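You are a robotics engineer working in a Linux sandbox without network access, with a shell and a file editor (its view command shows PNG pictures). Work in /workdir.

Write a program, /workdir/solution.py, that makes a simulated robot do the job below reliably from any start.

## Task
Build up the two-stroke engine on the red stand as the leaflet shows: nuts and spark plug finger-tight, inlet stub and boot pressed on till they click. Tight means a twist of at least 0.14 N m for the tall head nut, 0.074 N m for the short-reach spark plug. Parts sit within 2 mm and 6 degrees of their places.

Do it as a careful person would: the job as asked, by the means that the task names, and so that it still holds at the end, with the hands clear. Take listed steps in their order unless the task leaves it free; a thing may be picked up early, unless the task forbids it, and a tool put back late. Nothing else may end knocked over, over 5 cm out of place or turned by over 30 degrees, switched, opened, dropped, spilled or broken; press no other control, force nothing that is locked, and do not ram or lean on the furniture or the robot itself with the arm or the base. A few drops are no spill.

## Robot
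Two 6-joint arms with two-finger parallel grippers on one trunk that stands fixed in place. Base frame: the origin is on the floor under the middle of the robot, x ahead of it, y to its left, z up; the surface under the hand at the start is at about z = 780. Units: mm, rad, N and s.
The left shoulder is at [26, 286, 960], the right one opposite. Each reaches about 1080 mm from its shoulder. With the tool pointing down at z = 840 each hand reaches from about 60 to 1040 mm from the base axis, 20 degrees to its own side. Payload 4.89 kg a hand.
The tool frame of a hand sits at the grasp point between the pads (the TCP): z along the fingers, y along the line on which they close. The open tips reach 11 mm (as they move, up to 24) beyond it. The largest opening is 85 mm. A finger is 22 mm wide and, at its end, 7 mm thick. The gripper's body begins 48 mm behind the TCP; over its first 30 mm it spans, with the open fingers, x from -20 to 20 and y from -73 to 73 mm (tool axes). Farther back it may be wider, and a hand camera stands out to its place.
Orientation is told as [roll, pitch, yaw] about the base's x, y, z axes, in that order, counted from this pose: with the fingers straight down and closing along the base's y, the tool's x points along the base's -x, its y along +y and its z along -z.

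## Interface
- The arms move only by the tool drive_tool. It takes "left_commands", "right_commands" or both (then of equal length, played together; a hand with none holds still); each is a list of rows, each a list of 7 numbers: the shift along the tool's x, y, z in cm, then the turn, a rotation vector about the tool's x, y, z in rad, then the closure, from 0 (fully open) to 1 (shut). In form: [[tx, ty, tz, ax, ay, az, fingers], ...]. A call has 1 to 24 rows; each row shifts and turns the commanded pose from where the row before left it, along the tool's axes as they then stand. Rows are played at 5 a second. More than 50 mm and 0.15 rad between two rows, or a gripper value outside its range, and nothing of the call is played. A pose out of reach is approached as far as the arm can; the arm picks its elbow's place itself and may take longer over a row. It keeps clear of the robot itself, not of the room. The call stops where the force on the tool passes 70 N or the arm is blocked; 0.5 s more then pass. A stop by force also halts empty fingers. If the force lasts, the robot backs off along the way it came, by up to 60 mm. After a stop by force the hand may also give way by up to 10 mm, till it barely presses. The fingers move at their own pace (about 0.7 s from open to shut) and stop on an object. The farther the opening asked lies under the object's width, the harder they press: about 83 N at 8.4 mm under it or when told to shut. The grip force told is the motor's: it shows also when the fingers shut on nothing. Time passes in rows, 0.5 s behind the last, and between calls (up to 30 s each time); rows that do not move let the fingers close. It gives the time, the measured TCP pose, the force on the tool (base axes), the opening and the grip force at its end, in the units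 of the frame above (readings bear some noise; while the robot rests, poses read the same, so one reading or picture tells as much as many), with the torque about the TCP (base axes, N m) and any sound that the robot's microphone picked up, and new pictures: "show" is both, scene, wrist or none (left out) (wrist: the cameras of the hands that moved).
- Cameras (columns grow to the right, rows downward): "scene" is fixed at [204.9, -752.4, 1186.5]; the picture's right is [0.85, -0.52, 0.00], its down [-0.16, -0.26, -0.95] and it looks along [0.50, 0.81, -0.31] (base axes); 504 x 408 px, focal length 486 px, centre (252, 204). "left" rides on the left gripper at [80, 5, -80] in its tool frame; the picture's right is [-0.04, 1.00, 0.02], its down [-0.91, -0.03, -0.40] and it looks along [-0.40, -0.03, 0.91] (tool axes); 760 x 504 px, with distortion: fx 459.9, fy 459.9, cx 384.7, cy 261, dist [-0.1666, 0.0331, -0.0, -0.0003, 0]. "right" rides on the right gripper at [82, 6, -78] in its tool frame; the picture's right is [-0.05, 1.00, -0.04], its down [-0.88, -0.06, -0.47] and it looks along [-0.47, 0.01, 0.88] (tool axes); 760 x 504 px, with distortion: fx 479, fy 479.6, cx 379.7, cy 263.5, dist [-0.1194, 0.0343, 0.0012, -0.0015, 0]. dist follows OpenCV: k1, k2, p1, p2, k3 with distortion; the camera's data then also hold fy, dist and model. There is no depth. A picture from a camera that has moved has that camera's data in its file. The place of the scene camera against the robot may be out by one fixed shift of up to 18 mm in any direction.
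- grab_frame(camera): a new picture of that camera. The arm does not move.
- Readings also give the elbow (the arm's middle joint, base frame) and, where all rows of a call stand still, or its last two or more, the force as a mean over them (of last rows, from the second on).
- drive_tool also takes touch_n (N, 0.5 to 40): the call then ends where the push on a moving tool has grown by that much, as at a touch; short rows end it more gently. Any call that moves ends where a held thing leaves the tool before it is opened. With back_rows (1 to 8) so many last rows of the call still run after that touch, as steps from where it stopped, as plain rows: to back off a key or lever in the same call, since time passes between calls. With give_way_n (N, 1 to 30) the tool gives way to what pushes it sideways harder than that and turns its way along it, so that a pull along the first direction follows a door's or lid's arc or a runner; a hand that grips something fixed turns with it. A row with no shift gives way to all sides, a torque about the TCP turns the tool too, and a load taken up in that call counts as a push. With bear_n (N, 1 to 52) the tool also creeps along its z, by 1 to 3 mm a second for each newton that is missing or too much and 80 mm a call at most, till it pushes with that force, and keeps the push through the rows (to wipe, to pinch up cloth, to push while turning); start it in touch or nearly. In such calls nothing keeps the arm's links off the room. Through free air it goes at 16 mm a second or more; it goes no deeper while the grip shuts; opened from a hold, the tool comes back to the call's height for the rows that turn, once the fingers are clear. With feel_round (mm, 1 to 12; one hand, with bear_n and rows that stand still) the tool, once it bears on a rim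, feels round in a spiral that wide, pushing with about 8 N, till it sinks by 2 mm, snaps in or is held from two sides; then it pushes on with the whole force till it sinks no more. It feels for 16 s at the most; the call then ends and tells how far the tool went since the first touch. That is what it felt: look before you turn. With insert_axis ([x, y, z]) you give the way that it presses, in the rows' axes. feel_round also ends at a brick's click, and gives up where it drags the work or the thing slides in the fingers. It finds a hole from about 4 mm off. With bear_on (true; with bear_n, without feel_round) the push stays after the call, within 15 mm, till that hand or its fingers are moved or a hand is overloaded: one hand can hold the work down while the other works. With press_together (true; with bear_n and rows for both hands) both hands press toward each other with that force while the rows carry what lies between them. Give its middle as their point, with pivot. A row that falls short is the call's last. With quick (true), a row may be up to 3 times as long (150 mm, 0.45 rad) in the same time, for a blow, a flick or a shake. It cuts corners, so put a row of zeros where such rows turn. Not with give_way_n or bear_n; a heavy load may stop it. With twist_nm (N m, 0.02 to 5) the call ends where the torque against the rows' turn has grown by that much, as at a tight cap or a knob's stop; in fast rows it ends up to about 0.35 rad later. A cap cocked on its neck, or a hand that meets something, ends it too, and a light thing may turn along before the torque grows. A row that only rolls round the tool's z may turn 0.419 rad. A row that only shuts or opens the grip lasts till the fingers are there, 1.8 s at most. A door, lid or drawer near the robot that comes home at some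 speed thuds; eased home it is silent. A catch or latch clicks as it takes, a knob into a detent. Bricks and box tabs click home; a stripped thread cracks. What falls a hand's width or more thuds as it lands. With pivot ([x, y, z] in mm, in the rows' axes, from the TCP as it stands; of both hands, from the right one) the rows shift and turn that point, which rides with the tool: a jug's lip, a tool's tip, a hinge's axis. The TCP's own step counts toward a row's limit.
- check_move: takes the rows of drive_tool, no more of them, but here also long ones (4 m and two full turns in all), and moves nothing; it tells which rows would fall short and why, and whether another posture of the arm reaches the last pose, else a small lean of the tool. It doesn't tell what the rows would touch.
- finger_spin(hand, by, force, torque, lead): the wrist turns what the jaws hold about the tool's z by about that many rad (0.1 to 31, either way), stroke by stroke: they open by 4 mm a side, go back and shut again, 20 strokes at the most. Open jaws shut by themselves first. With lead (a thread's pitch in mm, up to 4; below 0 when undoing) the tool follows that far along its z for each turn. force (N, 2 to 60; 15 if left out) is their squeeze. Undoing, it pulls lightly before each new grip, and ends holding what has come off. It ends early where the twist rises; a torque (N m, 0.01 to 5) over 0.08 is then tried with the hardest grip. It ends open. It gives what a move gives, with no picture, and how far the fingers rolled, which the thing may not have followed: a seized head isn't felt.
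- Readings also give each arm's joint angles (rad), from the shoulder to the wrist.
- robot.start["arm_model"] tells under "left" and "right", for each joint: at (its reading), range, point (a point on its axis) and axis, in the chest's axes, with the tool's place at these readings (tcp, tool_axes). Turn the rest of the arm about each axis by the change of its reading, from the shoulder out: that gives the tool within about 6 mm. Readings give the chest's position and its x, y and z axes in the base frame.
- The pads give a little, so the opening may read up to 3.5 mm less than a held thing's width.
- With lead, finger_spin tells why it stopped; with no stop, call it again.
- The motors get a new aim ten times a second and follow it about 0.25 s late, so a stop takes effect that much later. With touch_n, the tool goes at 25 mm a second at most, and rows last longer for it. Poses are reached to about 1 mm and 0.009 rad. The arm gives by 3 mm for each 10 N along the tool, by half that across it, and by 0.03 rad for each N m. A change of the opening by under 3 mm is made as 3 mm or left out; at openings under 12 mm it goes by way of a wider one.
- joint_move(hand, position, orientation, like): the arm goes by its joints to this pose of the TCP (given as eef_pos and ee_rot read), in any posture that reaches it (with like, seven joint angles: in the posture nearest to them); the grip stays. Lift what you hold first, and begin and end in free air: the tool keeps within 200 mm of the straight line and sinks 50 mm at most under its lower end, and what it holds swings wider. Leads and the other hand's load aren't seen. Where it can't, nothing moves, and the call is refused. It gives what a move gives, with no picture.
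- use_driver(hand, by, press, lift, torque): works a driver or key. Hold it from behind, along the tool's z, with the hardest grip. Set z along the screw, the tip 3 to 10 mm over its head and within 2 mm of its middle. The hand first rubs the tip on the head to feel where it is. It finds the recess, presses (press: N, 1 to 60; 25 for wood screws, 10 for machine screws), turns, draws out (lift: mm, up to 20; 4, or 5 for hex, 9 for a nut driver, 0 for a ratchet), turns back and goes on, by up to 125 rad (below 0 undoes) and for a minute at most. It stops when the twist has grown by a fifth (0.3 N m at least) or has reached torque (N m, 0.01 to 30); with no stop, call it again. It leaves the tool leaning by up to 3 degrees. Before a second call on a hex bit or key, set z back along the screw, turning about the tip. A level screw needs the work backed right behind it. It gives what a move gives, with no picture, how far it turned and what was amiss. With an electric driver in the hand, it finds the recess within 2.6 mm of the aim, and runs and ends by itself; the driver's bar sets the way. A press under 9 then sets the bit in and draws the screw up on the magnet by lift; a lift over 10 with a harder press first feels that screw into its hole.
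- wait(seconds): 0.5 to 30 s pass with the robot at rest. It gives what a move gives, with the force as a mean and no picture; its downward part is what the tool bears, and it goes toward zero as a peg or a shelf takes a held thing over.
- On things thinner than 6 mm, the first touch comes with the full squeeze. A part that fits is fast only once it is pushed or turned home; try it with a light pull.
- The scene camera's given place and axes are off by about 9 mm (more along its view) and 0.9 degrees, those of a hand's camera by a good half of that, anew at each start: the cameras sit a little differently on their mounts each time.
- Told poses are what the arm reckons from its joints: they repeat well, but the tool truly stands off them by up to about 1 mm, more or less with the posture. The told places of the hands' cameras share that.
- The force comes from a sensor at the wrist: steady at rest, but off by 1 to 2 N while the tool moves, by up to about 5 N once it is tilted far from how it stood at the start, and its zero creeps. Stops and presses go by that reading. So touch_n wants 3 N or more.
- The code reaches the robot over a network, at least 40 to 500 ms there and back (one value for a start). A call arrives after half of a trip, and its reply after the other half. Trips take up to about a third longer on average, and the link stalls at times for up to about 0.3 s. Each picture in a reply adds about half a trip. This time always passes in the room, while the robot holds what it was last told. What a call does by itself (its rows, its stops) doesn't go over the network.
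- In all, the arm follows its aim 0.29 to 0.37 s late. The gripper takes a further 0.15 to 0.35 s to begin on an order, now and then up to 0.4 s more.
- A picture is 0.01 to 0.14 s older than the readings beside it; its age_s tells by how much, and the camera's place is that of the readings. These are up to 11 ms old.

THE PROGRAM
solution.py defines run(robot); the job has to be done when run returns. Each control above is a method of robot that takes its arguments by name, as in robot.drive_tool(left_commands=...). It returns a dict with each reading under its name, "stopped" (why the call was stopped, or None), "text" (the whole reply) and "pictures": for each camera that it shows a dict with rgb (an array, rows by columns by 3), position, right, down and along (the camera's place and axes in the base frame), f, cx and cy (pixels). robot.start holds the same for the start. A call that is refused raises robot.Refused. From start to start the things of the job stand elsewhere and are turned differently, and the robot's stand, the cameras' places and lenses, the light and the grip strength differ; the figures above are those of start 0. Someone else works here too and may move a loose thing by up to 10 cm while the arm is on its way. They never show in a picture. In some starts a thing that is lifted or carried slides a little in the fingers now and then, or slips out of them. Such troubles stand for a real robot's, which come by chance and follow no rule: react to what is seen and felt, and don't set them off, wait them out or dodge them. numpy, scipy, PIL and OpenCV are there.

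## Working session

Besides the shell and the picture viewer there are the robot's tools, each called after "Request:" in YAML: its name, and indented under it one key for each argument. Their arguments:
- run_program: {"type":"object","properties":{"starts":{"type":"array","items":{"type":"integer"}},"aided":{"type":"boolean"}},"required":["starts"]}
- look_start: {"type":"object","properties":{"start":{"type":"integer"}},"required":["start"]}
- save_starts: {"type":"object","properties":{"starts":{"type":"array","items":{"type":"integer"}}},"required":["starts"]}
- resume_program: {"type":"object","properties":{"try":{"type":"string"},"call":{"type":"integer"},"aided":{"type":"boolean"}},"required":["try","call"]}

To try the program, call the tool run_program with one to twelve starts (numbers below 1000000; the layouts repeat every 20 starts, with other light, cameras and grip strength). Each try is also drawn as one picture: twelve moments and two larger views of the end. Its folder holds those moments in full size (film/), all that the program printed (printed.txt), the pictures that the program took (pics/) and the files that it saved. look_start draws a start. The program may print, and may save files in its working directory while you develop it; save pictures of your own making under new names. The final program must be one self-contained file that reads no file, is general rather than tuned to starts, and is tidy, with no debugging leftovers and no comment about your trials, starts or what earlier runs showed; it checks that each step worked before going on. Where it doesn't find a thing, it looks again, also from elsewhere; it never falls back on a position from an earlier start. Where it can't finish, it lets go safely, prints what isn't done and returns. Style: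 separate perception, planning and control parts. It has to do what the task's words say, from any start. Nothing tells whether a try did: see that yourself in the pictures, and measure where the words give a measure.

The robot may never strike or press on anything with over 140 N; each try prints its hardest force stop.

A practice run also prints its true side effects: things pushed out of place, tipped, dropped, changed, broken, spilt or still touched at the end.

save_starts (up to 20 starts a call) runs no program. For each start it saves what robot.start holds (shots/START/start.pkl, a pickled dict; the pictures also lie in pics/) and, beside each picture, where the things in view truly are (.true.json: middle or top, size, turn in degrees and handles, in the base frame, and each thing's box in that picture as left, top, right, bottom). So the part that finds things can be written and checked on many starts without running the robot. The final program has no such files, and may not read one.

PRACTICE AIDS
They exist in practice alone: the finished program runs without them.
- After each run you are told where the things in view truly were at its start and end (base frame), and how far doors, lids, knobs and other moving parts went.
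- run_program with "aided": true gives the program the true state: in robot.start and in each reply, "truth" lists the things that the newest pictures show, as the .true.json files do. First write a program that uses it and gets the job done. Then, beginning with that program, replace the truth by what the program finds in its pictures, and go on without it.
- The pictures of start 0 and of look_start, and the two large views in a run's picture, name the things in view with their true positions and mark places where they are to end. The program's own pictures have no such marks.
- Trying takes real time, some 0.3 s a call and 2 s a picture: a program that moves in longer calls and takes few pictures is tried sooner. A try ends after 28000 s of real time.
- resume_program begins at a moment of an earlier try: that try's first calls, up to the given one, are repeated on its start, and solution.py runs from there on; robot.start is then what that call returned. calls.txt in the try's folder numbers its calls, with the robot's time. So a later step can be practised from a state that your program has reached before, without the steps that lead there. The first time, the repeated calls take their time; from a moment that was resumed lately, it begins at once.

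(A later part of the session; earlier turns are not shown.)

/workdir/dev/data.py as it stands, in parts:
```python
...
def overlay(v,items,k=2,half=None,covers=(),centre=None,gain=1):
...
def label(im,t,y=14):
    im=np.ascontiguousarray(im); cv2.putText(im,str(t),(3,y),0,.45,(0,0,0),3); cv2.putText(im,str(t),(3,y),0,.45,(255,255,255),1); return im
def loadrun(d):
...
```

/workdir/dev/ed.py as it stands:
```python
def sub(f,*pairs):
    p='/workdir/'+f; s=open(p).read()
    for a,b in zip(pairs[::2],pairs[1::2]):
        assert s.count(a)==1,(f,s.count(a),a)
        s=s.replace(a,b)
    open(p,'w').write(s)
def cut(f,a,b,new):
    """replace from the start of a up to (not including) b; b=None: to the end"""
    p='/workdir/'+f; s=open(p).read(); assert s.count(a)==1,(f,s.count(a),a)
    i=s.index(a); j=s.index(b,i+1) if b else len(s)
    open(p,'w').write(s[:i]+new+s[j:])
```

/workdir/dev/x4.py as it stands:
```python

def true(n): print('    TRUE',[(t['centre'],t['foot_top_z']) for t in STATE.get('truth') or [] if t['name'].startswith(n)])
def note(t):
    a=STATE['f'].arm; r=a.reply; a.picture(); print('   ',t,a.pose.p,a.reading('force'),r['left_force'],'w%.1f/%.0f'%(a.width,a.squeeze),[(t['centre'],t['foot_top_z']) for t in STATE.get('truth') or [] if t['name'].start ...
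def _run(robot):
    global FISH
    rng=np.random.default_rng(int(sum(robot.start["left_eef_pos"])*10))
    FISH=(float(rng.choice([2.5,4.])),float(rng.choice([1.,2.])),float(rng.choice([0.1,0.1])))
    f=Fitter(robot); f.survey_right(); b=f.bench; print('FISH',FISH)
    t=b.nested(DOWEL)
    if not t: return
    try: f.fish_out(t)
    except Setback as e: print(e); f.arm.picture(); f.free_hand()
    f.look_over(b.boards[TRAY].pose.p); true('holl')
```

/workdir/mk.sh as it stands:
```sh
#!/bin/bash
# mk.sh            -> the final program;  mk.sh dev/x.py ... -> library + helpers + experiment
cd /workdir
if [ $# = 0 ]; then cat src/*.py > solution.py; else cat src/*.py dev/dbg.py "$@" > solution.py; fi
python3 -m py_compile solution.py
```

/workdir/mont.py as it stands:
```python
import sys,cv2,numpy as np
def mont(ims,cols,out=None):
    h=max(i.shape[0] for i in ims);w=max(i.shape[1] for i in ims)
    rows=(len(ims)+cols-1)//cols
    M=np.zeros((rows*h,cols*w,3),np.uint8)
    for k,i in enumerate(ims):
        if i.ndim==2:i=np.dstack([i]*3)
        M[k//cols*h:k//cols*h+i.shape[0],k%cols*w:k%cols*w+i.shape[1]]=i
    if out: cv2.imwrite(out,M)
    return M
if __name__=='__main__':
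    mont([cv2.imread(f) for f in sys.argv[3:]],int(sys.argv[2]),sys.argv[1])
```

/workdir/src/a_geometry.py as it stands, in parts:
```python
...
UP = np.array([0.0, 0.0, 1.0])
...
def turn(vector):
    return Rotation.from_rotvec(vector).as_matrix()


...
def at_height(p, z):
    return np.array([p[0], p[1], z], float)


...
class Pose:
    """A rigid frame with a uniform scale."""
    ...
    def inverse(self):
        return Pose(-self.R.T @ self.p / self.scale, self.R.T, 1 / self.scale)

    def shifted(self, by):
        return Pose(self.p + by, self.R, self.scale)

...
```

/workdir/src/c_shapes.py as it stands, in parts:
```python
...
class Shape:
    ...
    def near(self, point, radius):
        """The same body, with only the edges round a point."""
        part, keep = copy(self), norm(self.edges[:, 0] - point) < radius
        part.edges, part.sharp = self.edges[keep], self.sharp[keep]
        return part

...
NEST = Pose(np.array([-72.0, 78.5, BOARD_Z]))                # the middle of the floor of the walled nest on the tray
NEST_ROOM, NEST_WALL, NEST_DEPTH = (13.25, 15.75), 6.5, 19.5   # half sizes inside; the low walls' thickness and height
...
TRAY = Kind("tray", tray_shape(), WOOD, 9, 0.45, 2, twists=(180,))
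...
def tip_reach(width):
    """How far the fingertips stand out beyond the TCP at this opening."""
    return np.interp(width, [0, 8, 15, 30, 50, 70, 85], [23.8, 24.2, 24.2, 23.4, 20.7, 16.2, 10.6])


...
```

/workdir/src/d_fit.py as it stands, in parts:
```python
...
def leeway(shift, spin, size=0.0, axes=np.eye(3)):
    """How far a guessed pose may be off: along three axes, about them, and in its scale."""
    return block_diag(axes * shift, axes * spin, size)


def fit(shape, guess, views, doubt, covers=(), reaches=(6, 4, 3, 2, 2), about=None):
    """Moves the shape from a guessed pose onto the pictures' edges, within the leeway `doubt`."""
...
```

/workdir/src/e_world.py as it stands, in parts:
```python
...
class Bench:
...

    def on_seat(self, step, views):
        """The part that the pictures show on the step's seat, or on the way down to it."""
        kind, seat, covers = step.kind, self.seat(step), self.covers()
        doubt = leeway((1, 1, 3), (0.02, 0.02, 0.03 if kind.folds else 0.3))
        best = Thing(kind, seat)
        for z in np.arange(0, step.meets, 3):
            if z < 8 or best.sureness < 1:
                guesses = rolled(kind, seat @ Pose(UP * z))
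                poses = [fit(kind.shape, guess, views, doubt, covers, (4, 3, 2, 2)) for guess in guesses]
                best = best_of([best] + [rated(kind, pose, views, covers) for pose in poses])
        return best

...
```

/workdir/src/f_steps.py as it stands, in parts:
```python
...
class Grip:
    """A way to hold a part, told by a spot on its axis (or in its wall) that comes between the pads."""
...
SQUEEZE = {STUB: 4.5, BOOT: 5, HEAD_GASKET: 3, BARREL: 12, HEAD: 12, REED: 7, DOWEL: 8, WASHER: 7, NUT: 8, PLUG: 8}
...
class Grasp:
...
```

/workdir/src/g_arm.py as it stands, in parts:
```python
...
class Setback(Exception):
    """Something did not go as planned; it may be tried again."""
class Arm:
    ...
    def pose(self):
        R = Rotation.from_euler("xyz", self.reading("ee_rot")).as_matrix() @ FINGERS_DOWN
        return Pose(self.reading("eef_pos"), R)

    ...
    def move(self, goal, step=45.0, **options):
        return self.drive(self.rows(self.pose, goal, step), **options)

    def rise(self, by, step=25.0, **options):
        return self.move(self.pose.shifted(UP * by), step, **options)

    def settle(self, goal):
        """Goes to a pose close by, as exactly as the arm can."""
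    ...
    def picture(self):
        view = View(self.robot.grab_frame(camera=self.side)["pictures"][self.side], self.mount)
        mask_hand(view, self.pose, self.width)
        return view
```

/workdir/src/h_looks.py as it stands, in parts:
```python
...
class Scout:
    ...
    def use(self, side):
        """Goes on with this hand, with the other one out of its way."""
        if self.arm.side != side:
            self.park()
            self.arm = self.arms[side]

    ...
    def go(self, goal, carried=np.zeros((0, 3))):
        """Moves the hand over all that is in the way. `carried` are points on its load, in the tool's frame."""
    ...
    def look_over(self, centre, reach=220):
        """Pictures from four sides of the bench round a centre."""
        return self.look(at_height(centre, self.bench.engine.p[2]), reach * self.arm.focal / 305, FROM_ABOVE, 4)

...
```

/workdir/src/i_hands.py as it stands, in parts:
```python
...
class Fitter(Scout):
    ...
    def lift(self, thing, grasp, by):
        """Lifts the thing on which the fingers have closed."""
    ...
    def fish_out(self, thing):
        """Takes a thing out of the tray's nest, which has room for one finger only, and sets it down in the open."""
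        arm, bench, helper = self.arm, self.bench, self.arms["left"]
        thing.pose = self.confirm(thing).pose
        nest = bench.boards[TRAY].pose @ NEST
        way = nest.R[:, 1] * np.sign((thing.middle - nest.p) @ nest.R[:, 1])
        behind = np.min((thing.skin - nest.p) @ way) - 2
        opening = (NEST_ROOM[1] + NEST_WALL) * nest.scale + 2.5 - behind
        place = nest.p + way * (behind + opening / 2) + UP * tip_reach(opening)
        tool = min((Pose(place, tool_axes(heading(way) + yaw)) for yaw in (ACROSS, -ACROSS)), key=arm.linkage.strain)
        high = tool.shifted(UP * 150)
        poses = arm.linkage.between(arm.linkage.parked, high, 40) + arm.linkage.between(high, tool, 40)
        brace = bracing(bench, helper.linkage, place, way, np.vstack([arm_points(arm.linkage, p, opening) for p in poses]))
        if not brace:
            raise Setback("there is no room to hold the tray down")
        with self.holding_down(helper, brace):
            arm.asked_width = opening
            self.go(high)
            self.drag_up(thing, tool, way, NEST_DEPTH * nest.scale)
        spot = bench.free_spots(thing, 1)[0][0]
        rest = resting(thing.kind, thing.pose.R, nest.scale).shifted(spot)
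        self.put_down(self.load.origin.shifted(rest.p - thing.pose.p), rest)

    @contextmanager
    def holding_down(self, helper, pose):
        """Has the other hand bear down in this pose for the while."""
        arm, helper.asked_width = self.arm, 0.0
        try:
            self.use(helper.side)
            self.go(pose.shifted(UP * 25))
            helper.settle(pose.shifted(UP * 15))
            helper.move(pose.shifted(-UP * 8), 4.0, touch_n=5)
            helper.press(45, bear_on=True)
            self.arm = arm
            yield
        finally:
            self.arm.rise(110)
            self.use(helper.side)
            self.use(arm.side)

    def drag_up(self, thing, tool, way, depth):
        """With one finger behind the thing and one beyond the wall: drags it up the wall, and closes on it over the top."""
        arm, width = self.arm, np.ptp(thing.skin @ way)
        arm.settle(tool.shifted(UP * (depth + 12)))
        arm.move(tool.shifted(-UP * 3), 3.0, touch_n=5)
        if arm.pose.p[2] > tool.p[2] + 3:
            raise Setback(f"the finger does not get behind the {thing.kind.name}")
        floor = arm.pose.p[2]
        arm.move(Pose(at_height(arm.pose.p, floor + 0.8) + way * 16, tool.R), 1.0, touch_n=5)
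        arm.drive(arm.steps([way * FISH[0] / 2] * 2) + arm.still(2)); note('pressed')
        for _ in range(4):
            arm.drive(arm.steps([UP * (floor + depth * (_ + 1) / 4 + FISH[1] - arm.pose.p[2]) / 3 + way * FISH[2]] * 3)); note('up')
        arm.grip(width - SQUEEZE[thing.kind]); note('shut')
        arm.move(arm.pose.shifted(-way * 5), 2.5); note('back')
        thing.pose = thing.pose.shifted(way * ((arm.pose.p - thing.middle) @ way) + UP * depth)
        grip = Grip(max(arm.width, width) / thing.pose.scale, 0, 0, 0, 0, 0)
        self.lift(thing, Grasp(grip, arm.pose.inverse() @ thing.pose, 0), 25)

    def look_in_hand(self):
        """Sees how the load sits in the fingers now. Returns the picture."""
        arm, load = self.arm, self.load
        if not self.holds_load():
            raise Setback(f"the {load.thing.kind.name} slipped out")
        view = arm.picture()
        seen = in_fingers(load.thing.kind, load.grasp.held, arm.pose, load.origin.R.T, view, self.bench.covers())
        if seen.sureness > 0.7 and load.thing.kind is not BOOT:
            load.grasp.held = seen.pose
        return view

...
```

View /workdir/v/a.png

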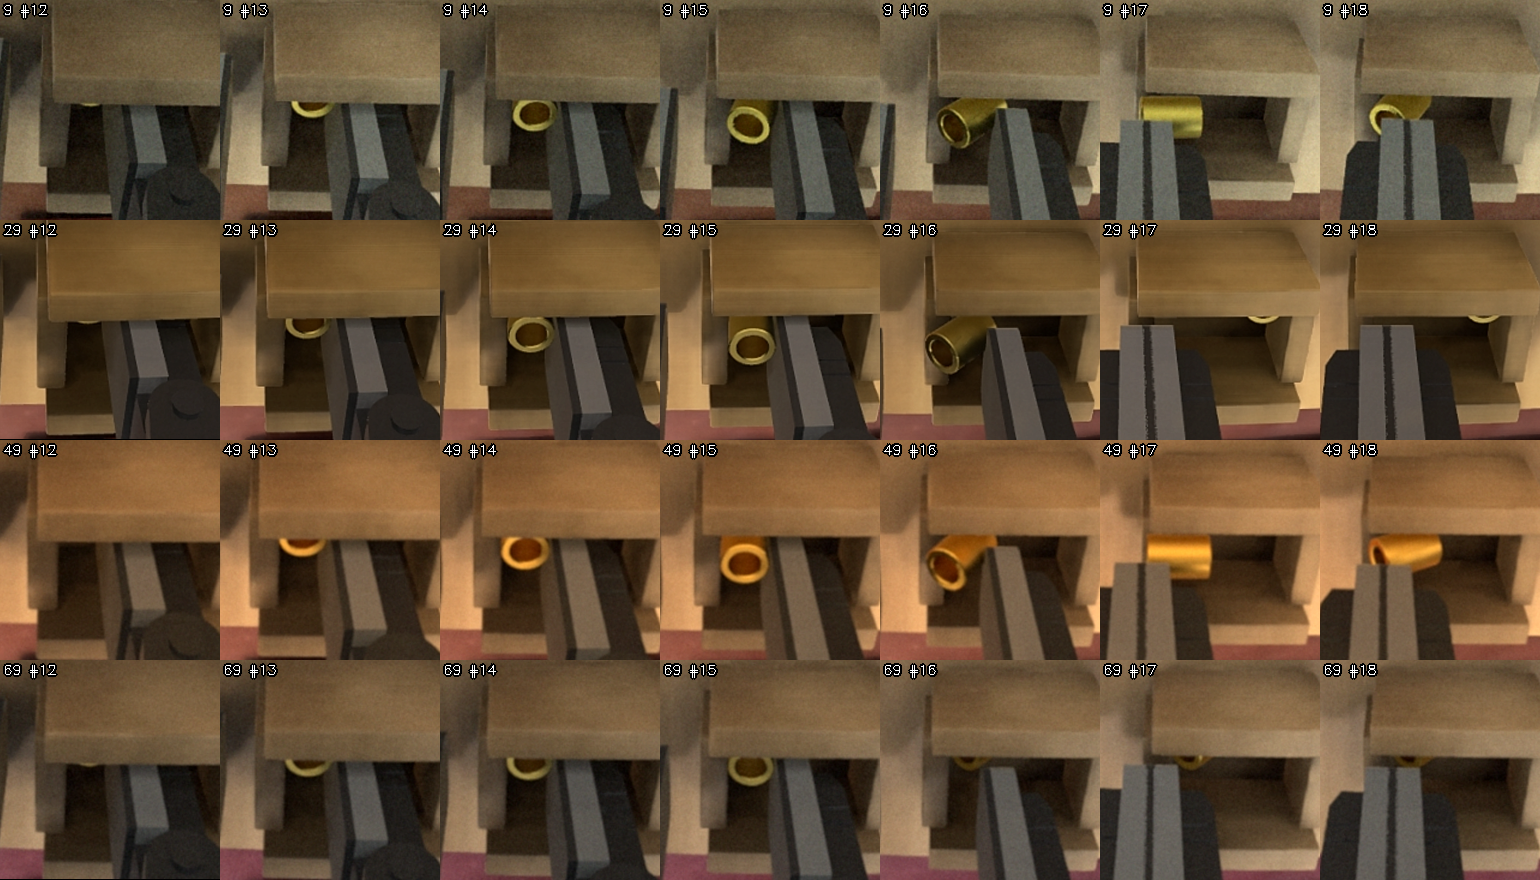

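```bash
cd /workdir && python3 - <<'E'
import sys; sys.path.insert(0,'dev')
from ed import *
cut('src/i_hands.py','    def drag_up(','    def look_in_hand','''    def drag_up(self, thing, tool, way, depth):
        """With one finger behind the thing and one beyond the wall: drags it up the wall, and closes on it.

        The hand leans back as it rises, so that the outer finger is over the wall before the thing can tip."""
        arm, width = self.arm, np.ptp(thing.skin @ way)
        arm.settle(tool.shifted(UP * (depth + 12)))
        arm.move(tool.shifted(-UP * 3), 3.0, touch_n=5)
        if arm.pose.p[2] > tool.p[2] + 3:
            raise Setback(f"the finger does not get behind the {thing.kind.name}")
        floor = arm.pose.p[2]
        arm.move(Pose(arm.pose.p + way * 16 + UP * 0.5, tool.R), 1.0, touch_n=5)
        arm.move(arm.pose.shifted(way * FISH[0]), 2.0); note('pressed')
        reach, lean = tip_reach(arm.width), turn(np.cross(way, UP) * FISH[1])
        tips = at_height(arm.pose.p + way, floor - reach + depth + FISH[2] - 8.5 * np.sin(FISH[1]))
        arm.move(Pose(tips + lean @ UP * reach, lean @ tool.R), 5.0); note('up')
        arm.grip(width - SQUEEZE[thing.kind]); note('shut')
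        arm.move(Pose(tips - way * 6 + UP * (reach + 10), tool.R), 5.0); note('back')
        thing.pose = thing.pose.shifted(way * ((arm.pose.p - thing.middle) @ way) + UP * (arm.pose.p[2] - floor - 5))
        grip = Grip(max(arm.width, width) / thing.pose.scale, 0, 0, 0, 0, 0)
        self.lift(thing, Grasp(grip, arm.pose.inverse() @ thing.pose, 0), 20)

''')
sub('dev/x4.py','FISH=(float(rng.choice([2.5,4.])),float(rng.choice([1.,2.])),float(rng.choice([0.1,0.1])))','FISH=(4.,0.35,1.2)','f.look_over(b.boards[TRAY].pose.p); ','')
E
./mk.sh dev/x4.py; ls runs/029_start9/film; sed -n '48,62p' runs/029_start9/calls.txt; python3 - <<'E'
import cv2,glob,numpy as np
F=sorted(glob.glob('/workdir/runs/029_start9/film/*'))[5:11]
I=[cv2.resize(cv2.imread(f),(504,408)) for f in F]; cv2.imwrite('/workdir/v/a.png',np.vstack([np.hstack(I[:3]),np.hstack(I[3:])]))
E
```

```text
00_0s.png
01_13s.png
02_18s.png
03_37s.png
04_51s.png
05_97s.png
06_102s.png
07_122s.png
08_137s.png
09_158s.png
10_166s.png
11_179s.png
48 136.8 s drive_tool
49 137.1 s grab_frame
50 138.6 s drive_tool
51 138.9 s grab_frame
52 140.4 s drive_tool
53 142.7 s wait
54 148.1 s drive_tool
55 153.7 s drive_tool
56 155.4 s drive_tool
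57 155.7 s grab_frame
58 157.6 s drive_tool
59 160.0 s drive_tool
60 165.7 s drive_tool
61 166.0 s grab_frame
62 169.9 s drive_tool
```

View /workdir/v/a.png

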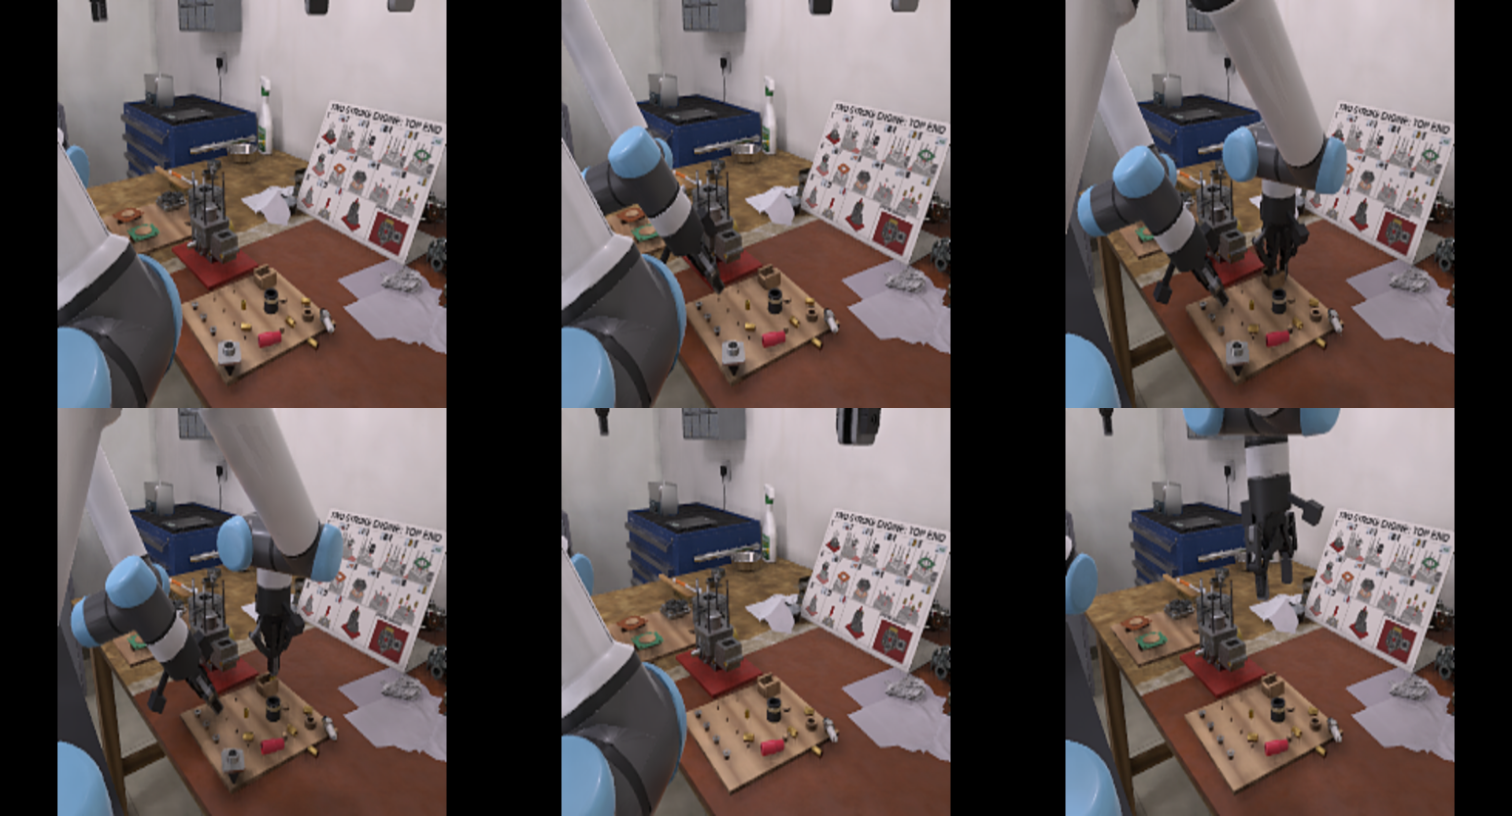

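```bash
cd /workdir && python3 - <<'E'
import sys; sys.path.insert(0,'dev')
from ed import *
sub('src/i_hands.py','''            self.use(helper.side)
            self.use(arm.side)
''','''            self.use(helper.side)
            helper.rise(20, 2.0)
            self.use(arm.side)
''')
E
./mk.sh dev/x4.py
```

```text
(no output)
```

Request:
run_program:
  starts: [9,29,49,69]
  aided: true

```text
start 9: the program ran to its end; ended at 153 s after 52 calls; force stops 0; side effects: none; picture: runs/030_start9/film.png
truly, at the start (base frame, mm): reed valve block middle [343.0, -225.0, 807.0], turned 154.0 degrees; green base gasket middle [350.0, 295.0, 803.0], turned -87.0 degrees; finned cylinder barrel middle [550.0, 289.0, 826.0], turned 22.0 degrees; copper head gasket middle [342.0, 425.0, 803.0], turned 113.0 degrees; cylinder head middle [485.0, 434.0, 810.0], turned -87.0 degrees; hollow dowel middle [538.0, -67.0, 794.0], turned -12.0 degrees; head washer middle [355.0, -51.0, 797.0], turned 97.0 degrees; hollow dowel middle [442.0, -107.0, 794.0], turned 149.0 degrees; head washer middle [355.0, -93.0, 797.0], turned 82.0 degrees; head washer middle [355.0, -137.0, 797.0], turned -95.0 degrees; rubber inlet stub middle [491.0, -140.0, 803.0], turned 94.0 degrees; tall head nut middle [414.0, -164.0, 794.0], turned 139.0 degrees; tall head nut middle [562.0, -170.0, 794.0], turned -48.0 degrees; tall head nut middle [497.0, -201.0, 794.0], turned -86.0 degrees; tall head nut middle [507.0, -258.0, 785.0], turned 100.0 degrees; short-reach spark plug middle [556.0, -245.0, 797.0], turned -23.0 degrees
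truly, at the end (base frame, mm): reed valve block middle [345.0, -226.0, 807.0], turned 154.0 degrees; green base gasket middle [350.0, 295.0, 803.0], turned -87.0 degrees; finned cylinder barrel middle [550.0, 289.0, 826.0], turned 22.0 degrees; copper head gasket middle [342.0, 425.0, 803.0], turned 113.0 degrees; cylinder head middle [485.0, 434.0, 810.0], turned -87.0 degrees; hollow dowel middle [534.0, -62.0, 792.0], turned -90.0 degrees; head washer middle [355.0, -52.0, 797.0], turned 98.0 degrees; hollow dowel middle [444.0, -107.0, 794.0], turned 150.0 degrees; head washer middle [356.0, -95.0, 797.0], turned 82.0 degrees; head washer middle [357.0, -138.0, 797.0], turned -95.0 degrees; head washer middle [357.0, -181.0, 797.0], turned -88.0 degrees; rubber inlet stub middle [492.0, -139.0, 803.0], turned 95.0 degrees; tall head nut middle [413.0, -167.0, 794.0], turned -137.0 degrees; tall head nut middle [561.0, -171.0, 794.0], turned -130.0 degrees; tall head nut middle [495.0, -201.0, 794.0], turned -168.0 degrees; tall head nut middle [507.0, -258.0, 785.0], turned 100.0 degrees
([537.0, -70.0, 792.0], [785.0, 798.0])]
    back [542.  -60.6 836.1] [ 0.1 -0.5  0. ] [5.6, 0.1, 44.7] w0.0/39 [([537.0, -70.0, 792.0], [785.0, 798.0])]
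the fingers missed the dowel
    TRUE [([534.0, -62.0, 792.0], [785.0, 799.0]), ([444.0, -107.0, 794.0], [787.0, 801.0])]
                                                                                                                                                                                                                                                                                                                                                                                                                                                                                                                                                                                                                                                                                                                                                                                                                                                                                                                                                                                                                                                                                                                                                                                                                                                                                                                                                                                                                                                                                                                                                                                                                                                                                                                                                                                                                                                                                                                                                                                                                                                                                                                                                                                                                                                                                        
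END real 616 step None

start 29: the program ran to its end; ended at 150 s after 57 calls; force stops 0; side effects: none; picture: runs/030_start29/film.png
truly, at the start (base frame, mm): reed valve block middle [343.0, -225.0, 807.0], turned 154.0 degrees; green base gasket middle [350.0, 295.0, 803.0], turned -87.0 degrees; finned cylinder barrel middle [550.0, 289.0, 826.0], turned 22.0 degrees; copper head gasket middle [342.0, 425.0, 803.0], turned 113.0 degrees; cylinder head middle [485.0, 434.0, 810.0], turned -87.0 degrees; hollow dowel middle [538.0, -67.0, 794.0], turned -12.0 degrees; hollow dowel middle [442.0, -107.0, 794.0], turned 149.0 degrees; head washer middle [355.0, -137.0, 797.0], turned -95.0 degrees; head washer middle [355.0, -180.0, 797.0], turned -89.0 degrees; rubber inlet stub middle [491.0, -140.0, 803.0], turned 94.0 degrees; tall head nut middle [421.0, -175.0, 794.0], turned 70.0 degrees; tall head nut middle [563.0, -154.0, 794.0], turned 145.0 degrees; tall head nut middle [493.0, -193.0, 794.0], turned 176.0 degrees; tall head nut middle [507.0, -258.0, 785.0], turned 100.0 degrees; short-reach spark plug middle [556.0, -245.0, 797.0], turned -23.0 degrees; spark plug boot middle [452.0, -214.0, 797.0], turned -15.0 degrees
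truly, at the end (base frame, mm): reed valve block middle [345.0, -226.0, 807.0], turned 154.0 degrees; green base gasket middle [350.0, 295.0, 803.0], turned -87.0 degrees; finned cylinder barrel middle [550.0, 289.0, 826.0], turned 22.0 degrees; copper head gasket middle [342.0, 425.0, 803.0], turned 113.0 degrees; cylinder head middle [485.0, 434.0, 810.0], turned -87.0 degrees; hollow dowel middle [453.0, -299.0, 785.0], turned -13.0 degrees; head washer middle [356.0, -137.0, 797.0], turned -95.0 degrees; head washer middle [357.0, -180.0, 797.0], turned -89.0 degrees; rubber inlet stub middle [492.0, -140.0, 803.0], turned 94.0 degrees; tall head nut middle [420.0, -174.0, 794.0], turned 154.0 degrees; tall head nut middle [562.0, -157.0, 794.0], turned -131.0 degrees; tall head nut middle [494.0, -190.0, 794.0], turned 93.0 degrees; tall head nut middle [507.0, -258.0, 785.0], turned 100.0 degrees; short-reach spark plug middle [557.0, -245.0, 797.0], turned -22.0 degrees; spark plug boot middle [454.0, -213.0, 797.0], turned 68.0 degrees; engine fittings board middle [455.0, -132.0, 796.0], turned -90.0 degrees
54 [([546.0, -67.0, 812.0], [805.0, 819.0])]
    hand #16 0.56 [-0.    0.06  3.94] [ 0.1 -1.6  0. ] w10.1/54
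      148 to4 d[  0.6   0.2 -20.3] F[-0.1 -0.2 -0.4] Tz0.01 w9.7/54 STOP 
    TRUE [([546.0, -66.0, 833.0], [825.0, 840.0]), ([448.0, -109.0, 794.0], [787.0, 801.0])]
                                                                                                                                                                                                                                                                                                                                                                                                                                                                                                                                                                                                                                                                                                                                                                                                                                                                                                                                                                                                                                                                                                                                                                                                                                                                                                                                                                                                                                                                                                                                                                                                                                                                                                                                                                                                                                                                                                                                                                                                                                                                                                                                                                                                                                                                                        
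END real 586 step None

start 49: the program ran to its end; ended at 143 s after 43 calls; force stops 0; side effects: none; picture: runs/030_start49/film.png
truly, at the start (base frame, mm): reed valve block middle [343.0, -225.0, 807.0], turned 154.0 degrees; green base gasket middle [350.0, 295.0, 803.0], turned -87.0 degrees; finned cylinder barrel middle [550.0, 289.0, 826.0], turned 22.0 degrees; copper head gasket middle [342.0, 425.0, 803.0], turned 113.0 degrees; cylinder head middle [485.0, 434.0, 810.0], turned -87.0 degrees; hollow dowel middle [538.0, -67.0, 794.0], turned -12.0 degrees; head washer middle [355.0, -51.0, 797.0], turned 97.0 degrees; hollow dowel middle [442.0, -107.0, 794.0], turned 149.0 degrees; head washer middle [355.0, -93.0, 797.0], turned 82.0 degrees; head washer middle [355.0, -137.0, 797.0], turned -95.0 degrees; head washer middle [355.0, -180.0, 797.0], turned -89.0 degrees; rubber inlet stub middle [491.0, -140.0, 803.0], turned 94.0 degrees; tall head nut middle [414.0, -164.0, 794.0], turned 139.0 degrees; tall head nut middle [562.0, -170.0, 794.0], turned -48.0 degrees; tall head nut middle [497.0, -201.0, 794.0], turned -86.0 degrees; tall head nut middle [507.0, -258.0, 785.0], turned 100.0 degrees
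truly, at the end (base frame, mm): reed valve block middle [344.0, -226.0, 807.0], turned 154.0 degrees; green base gasket middle [350.0, 295.0, 803.0], turned -87.0 degrees; finned cylinder barrel middle [550.0, 289.0, 826.0], turned 22.0 degrees; copper head gasket middle [342.0, 425.0, 803.0], turned 113.0 degrees; cylinder head middle [485.0, 434.0, 810.0], turned -87.0 degrees; hollow dowel middle [538.0, -67.0, 794.0], turned -12.0 degrees; head washer middle [355.0, -51.0, 797.0], turned 97.0 degrees; hollow dowel middle [443.0, -107.0, 794.0], turned 149.0 degrees; head washer middle [355.0, -94.0, 797.0], turned 82.0 degrees; head washer middle [356.0, -137.0, 797.0], turned -95.0 degrees; head washer middle [356.0, -180.0, 797.0], turned -89.0 degrees; rubber inlet stub middle [491.0, -140.0, 803.0], turned 94.0 degrees; tall head nut middle [412.0, -167.0, 794.0], turned -137.0 degrees; tall head nut middle [560.0, -172.0, 794.0], turned -131.0 degrees; tall head nut middle [494.0, -202.0, 794.0], turned -170.0 degrees; tall head nut middle [507.0, -258.0, 785.0], turned 100.0 degrees
    109 be45,be1 d[ 0.2 -1.1 -0.2] F[ 0.1  3.9 43.1] Tz0.07 w0.0/24  
      122 to5 d[ 0.5 -0.6 -4.1] F[ 0.  -0.2 -0.1] Tz-0.01 w22.0/0 STOP 
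the finger does not get behind the dowel
    TRUE [([538.0, -67.0, 794.0], [787.0, 801.0]), ([443.0, -107.0, 794.0], [787.0, 801.0])]
                                                                                                                                                                                                                                                                                                                                                                                                                                                                                                                                                                                                                                                                                                                                                                                                                                                                                                                                                                                                                                                                                                                                                                                                                                                                                                                                                                                                                                                                                                                                                                                                                                                                                                                                                                                                                                                                                                                                                                                                                                                                                                                                                                                                                                                                                        
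END real 525 step None

start 69: the program ran to its end; ended at 146 s after 52 calls; force stops 0; side effects: none; picture: runs/030_start69/film.png
truly, at the start (base frame, mm): reed valve block middle [343.0, -225.0, 807.0], turned 154.0 degrees; green base gasket middle [350.0, 295.0, 803.0], turned -87.0 degrees; finned cylinder barrel middle [550.0, 289.0, 826.0], turned 22.0 degrees; copper head gasket middle [342.0, 425.0, 803.0], turned 113.0 degrees; cylinder head middle [485.0, 434.0, 810.0], turned -87.0 degrees; hollow dowel middle [538.0, -67.0, 794.0], turned -12.0 degrees; head washer middle [355.0, -51.0, 797.0], turned 97.0 degrees; hollow dowel middle [442.0, -107.0, 794.0], turned 149.0 degrees; head washer middle [355.0, -93.0, 797.0], turned 82.0 degrees; head washer middle [355.0, -137.0, 797.0], turned -95.0 degrees; head washer middle [355.0, -180.0, 797.0], turned -89.0 degrees; rubber inlet stub middle [491.0, -140.0, 803.0], turned 94.0 degrees; tall head nut middle [421.0, -175.0, 794.0], turned 70.0 degrees; tall head nut middle [563.0, -154.0, 794.0], turned 145.0 degrees; tall head nut middle [493.0, -194.0, 794.0], turned 176.0 degrees; tall head nut middle [507.0, -258.0, 785.0], turned 100.0 degrees
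truly, at the end (base frame, mm): reed valve block middle [344.0, -226.0, 807.0], turned 154.0 degrees; finned cylinder barrel middle [550.0, 289.0, 826.0], turned 22.0 degrees; cylinder head middle [485.0, 434.0, 810.0], turned -87.0 degrees; hollow dowel middle [527.0, -67.0, 792.0], turned -89.0 degrees; head washer middle [355.0, -51.0, 797.0], turned 97.0 degrees; hollow dowel middle [441.0, -107.0, 794.0], turned 150.0 degrees; head washer middle [355.0, -94.0, 797.0], turned 82.0 degrees; head washer middle [356.0, -137.0, 797.0], turned -95.0 degrees; head washer middle [356.0, -180.0, 797.0], turned -89.0 degrees; rubber inlet stub middle [491.0, -140.0, 803.0], turned 94.0 degrees; tall head nut middle [418.0, -174.0, 794.0], turned 151.0 degrees; tall head nut middle [563.0, -151.0, 794.0], turned 60.0 degrees; tall head nut middle [492.0, -190.0, 794.0], turned 92.0 degrees; tall head nut middle [507.0, -258.0, 785.0], turned 100.0 degrees; short-reach spark plug middle [559.0, -244.0, 797.0], turned -22.0 degrees; spark plug boot middle [436.0, -216.0, 797.0], turned 73.0 degrees
([530.0, -69.0, 792.0], [786.0, 798.0])]
    back [543.3 -61.2 835.9] [ 0.8 -5.  -1.1] [3.5, 4.1, 45.1] w0.0/60 [([530.0, -69.0, 792.0], [786.0, 798.0])]
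the fingers missed the dowel
    TRUE [([527.0, -67.0, 792.0], [786.0, 798.0]), ([441.0, -107.0, 794.0], [787.0, 801.0])]
                                                                                                                                                                                                                                                                                                                                                                                                                                                                                                                                                                                                                                                                                                                                                                                                                                                                                                                                                                                                                                                                                                                                                                                                                                                                                                                                                                                                                                                                                                                                                                                                                                                                                                                                                                                                                                                                                                                                                                                                                                                                                                                                                                                                                                                                                        
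END real 563 step None
```

```bash
cd /workdir && for s in 9 29 69; do echo == $s; sed -n '/be45/,$p' runs/030_start$s/printed.txt | cut -c1-150 | grep -v "^ *$" | sed -n 2,8p; done; cd dev; python3 - <<'E'
from data import *
rows=[]
for s in (9,29,69):
    G=loadrun('030_start%d'%s); rows.append(np.hstack([label(overlay(G(i),[],1.2,110,centre=np.array([536,-66,806.]),gain=1.4),'%d #%d'%(s,i)) for i in range(13,15)]))
cv2.imwrite('../v/a.png',np.hstack(rows))
E
```

```text
== 9
      123 to5 d[ -0.6   1.6 -30.4] F[-0.2 -0.4  0.5] Tz0.02 w21.6/0 STOP 
      126 to5 d[ 4.3 -0.4  0.1] F[-2.6  0.1 -0.2] Tz0.01 w22.0/1 STOP 
    pressed [546.5 -60.4 811.3] [-9.2 -2.  -0.2] [-1.1, 7.2, 43.9] w22.4/3 [([540.0, -67.0, 794.0], [787.0, 801.0])]
    up [540.  -60.8 827.5] [-8.8  0.2  1.2] [1.6, 5.0, 43.9] w22.4/3 [([540.0, -68.0, 796.0], [787.0, 804.0])]
    shut [541.8 -60.5 830.2] [-5.9 -1.6  6.2] [6.4, 0.0, 44.5] w0.0/38 [([537.0, -70.0, 792.0], [785.0, 798.0])]
    back [542.  -60.6 836.1] [ 0.1 -0.5  0. ] [5.6, 0.1, 44.7] w0.0/39 [([537.0, -70.0, 792.0], [785.0, 798.0])]
the fingers missed the dowel
== 29
      110 to5 d[ -0.7   0.5 -31.1] F[ 0.3  0.1 -0.2] Tz0.01 w22.0/0 STOP 
      113 to5 d[ 5.5 -0.4  0.1] F[-0.8  0.  -0.9] Tz-0.01 w22.0/0 STOP 
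    pressed [547.  -61.5 810.4] [-8.6 -0.9  0.1] [0.3, 2.4, 43.7] w22.7/3 [([540.0, -67.0, 794.0], [787.0, 801.0])]
    up [540.3 -61.2 825.2] [-6.9 -0.1 -2. ] [3.9, 2.2, 43.7] w22.7/4 [([542.0, -67.0, 801.0], [794.0, 808.0])]
    shut [538.3 -61.9 826.8] [-14.   -1.1   1.6] [15.5, -1.0, 43.1] w10.8/54 [([546.0, -67.0, 804.0], [797.0, 811.0])]
    back [546.2 -61.7 837.1] [-3.  -1.9 -0.9] [14.4, -0.7, 43.6] w10.1/54 [([546.0, -67.0, 812.0], [805.0, 819.0])]
    hand #16 0.56 [-0.    0.06  3.94] [ 0.1 -1.6  0. ] w10.1/54
== 69
      116 to5 d[  0.   -0.4 -31.1] F[-0.8 -0.6  0.4] Tz0.01 w22.0/0 STOP 
      118 to5 d[ 4.7  0.2 -0.2] F[-2.1  0.6  3.1] Tz0.02 w22.0/1 STOP 
    pressed [547.4 -60.9 811.1] [-9.6 -2.1  4.5] [-1.4, 6.0, 43.9] w22.4/4 [([541.0, -68.0, 794.0], [787.0, 801.0])]
    up [539.5 -60.9 826.6] [-8.3 -0.6  0.2] [0.8, 6.7, 44.5] w22.4/4 [([540.0, -68.0, 796.0], [788.0, 804.0])]
    shut [542.  -61.2 829.4] [-2.3 -2.6  5.4] [5.0, 4.0, 45.1] w0.0/60 [([530.0, -69.0, 792.0], [786.0, 798.0])]
    back [543.3 -61.2 835.9] [ 0.8 -5.  -1.1] [3.5, 4.1, 45.1] w0.0/60 [([530.0, -69.0, 792.0], [786.0, 798.0])]
the fingers missed the dowel
```

View /workdir/v/a.png

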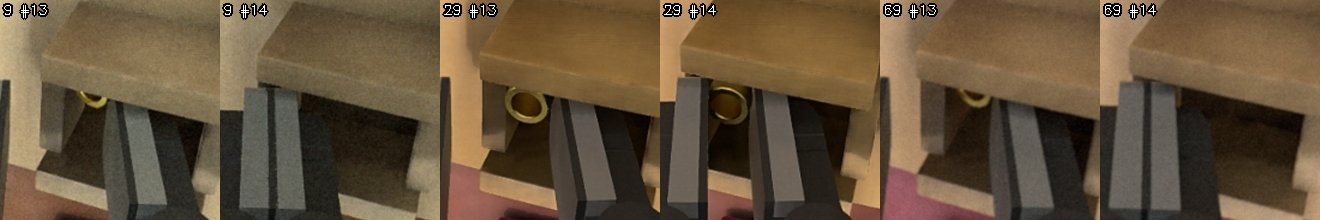

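```bash
cd /workdir && python3 - <<'E'
import sys; sys.path.insert(0,'dev')
from ed import *
cut('src/i_hands.py','    def drag_up(','    def look_in_hand','''    def drag_up(self, thing, tool, way, depth):
        """With one finger behind the thing and one beyond the wall: drags it up the wall, and closes on it.

        Near the top the hand leans back, so that the outer finger is over the wall before the thing can tip."""
        arm, width = self.arm, np.ptp(thing.skin @ way)
        arm.settle(tool.shifted(UP * (depth + 12)))
        arm.move(tool.shifted(-UP * 3), 3.0, touch_n=6)
        if arm.pose.p[2] > tool.p[2] + 3:
            raise Setback(f"the finger does not get behind the {thing.kind.name}")
        floor, reach = arm.pose.p[2], tip_reach(arm.width)
        arm.move(Pose(arm.pose.p + way * 16 + UP * 0.5, tool.R), 1.0, touch_n=5)
        arm.move(arm.pose.shifted(way * 3), 2.0); note('pressed')
        arm.rise(floor + depth - 4 - arm.pose.p[2], FISH); note('up')
        tip, lean = arm.pose.p - UP * reach - way * arm.width / 2, turn(np.cross(way, UP) * 0.3)
        arm.move(Pose(at_height(tip, floor - reach + depth - 3.5) + lean @ (arm.pose.p - tip), lean @ tool.R)); note('lean')
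        arm.grip(width - SQUEEZE[thing.kind]); note('shut')
        arm.move(Pose(tip + way * 4 + UP * (reach + 14), tool.R), 5.0)
        thing.pose = thing.pose.shifted(way * ((arm.pose.p - thing.middle) @ way) + UP * (arm.pose.p[2] - floor - 6))
        grip = Grip(max(arm.width, width) / thing.pose.scale, 0, 0, 0, 0, 0)
        self.lift(thing, Grasp(grip, arm.pose.inverse() @ thing.pose, 0), 20)

''')
sub('src/i_hands.py','''            self.go(high)
            self.drag_up(thing, tool, way, NEST_DEPTH * nest.scale)
''','''            self.go(high)
            arm.move(tool.shifted(UP * 60))
            slid = bench.follow_nest(arm.picture())
            thing.pose = slid @ thing.pose
            self.drag_up(thing, slid @ tool, slid.R @ way, NEST_DEPTH * nest.scale)
''')
sub('src/e_world.py','''    def on_seat(self''','''    def follow_nest(self, view):
        """Corrects the tray's pose by what a picture shows of its nest. Returns how it has slid."""
        tray, before = self.boards[TRAY], self.boards[TRAY].pose
        tray.pose = fit(TRAY.shape.near(NEST.p, 45), before, [view], leeway((2, 2, 0), (0, 0, 0.02)), (), (9, 6, 4, 3, 2))
        return tray.pose @ before.inverse()

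    def on_seat(self''')
sub('dev/x4.py','FISH=(4.,0.35,1.2)','FISH=1.6')
E
echo "wrapf(Bench,'follow_nest',lambda r,b,s,v:print('    nest slid',r(s.boards[TRAY].pose(NEST.p))-s.boards[TRAY].pose(NEST.p),'%.1f'%np.degrees(r.yaw)))" >> dev/x4.py
./mk.sh dev/x4.py; sed -n 84,100p src/a_geometry.py
```

```text
class Pose:
    """A rigid frame with a uniform scale."""
    p: np.ndarray
    R: np.ndarray = field(default_factory=lambda: np.eye(3))
    scale: float = 1.0

    def __call__(self, points):
        return np.asarray(points, float) @ self.R.T * self.scale + self.p

    def __matmul__(self, other):
        return Pose(self(other.p), self.R @ other.R, self.scale * other.scale)

    def inverse(self):
        return Pose(-self.R.T @ self.p / self.scale, self.R.T, 1 / self.scale)

    def shifted(self, by):
        return Pose(self.p + by, self.R, self.scale)
```

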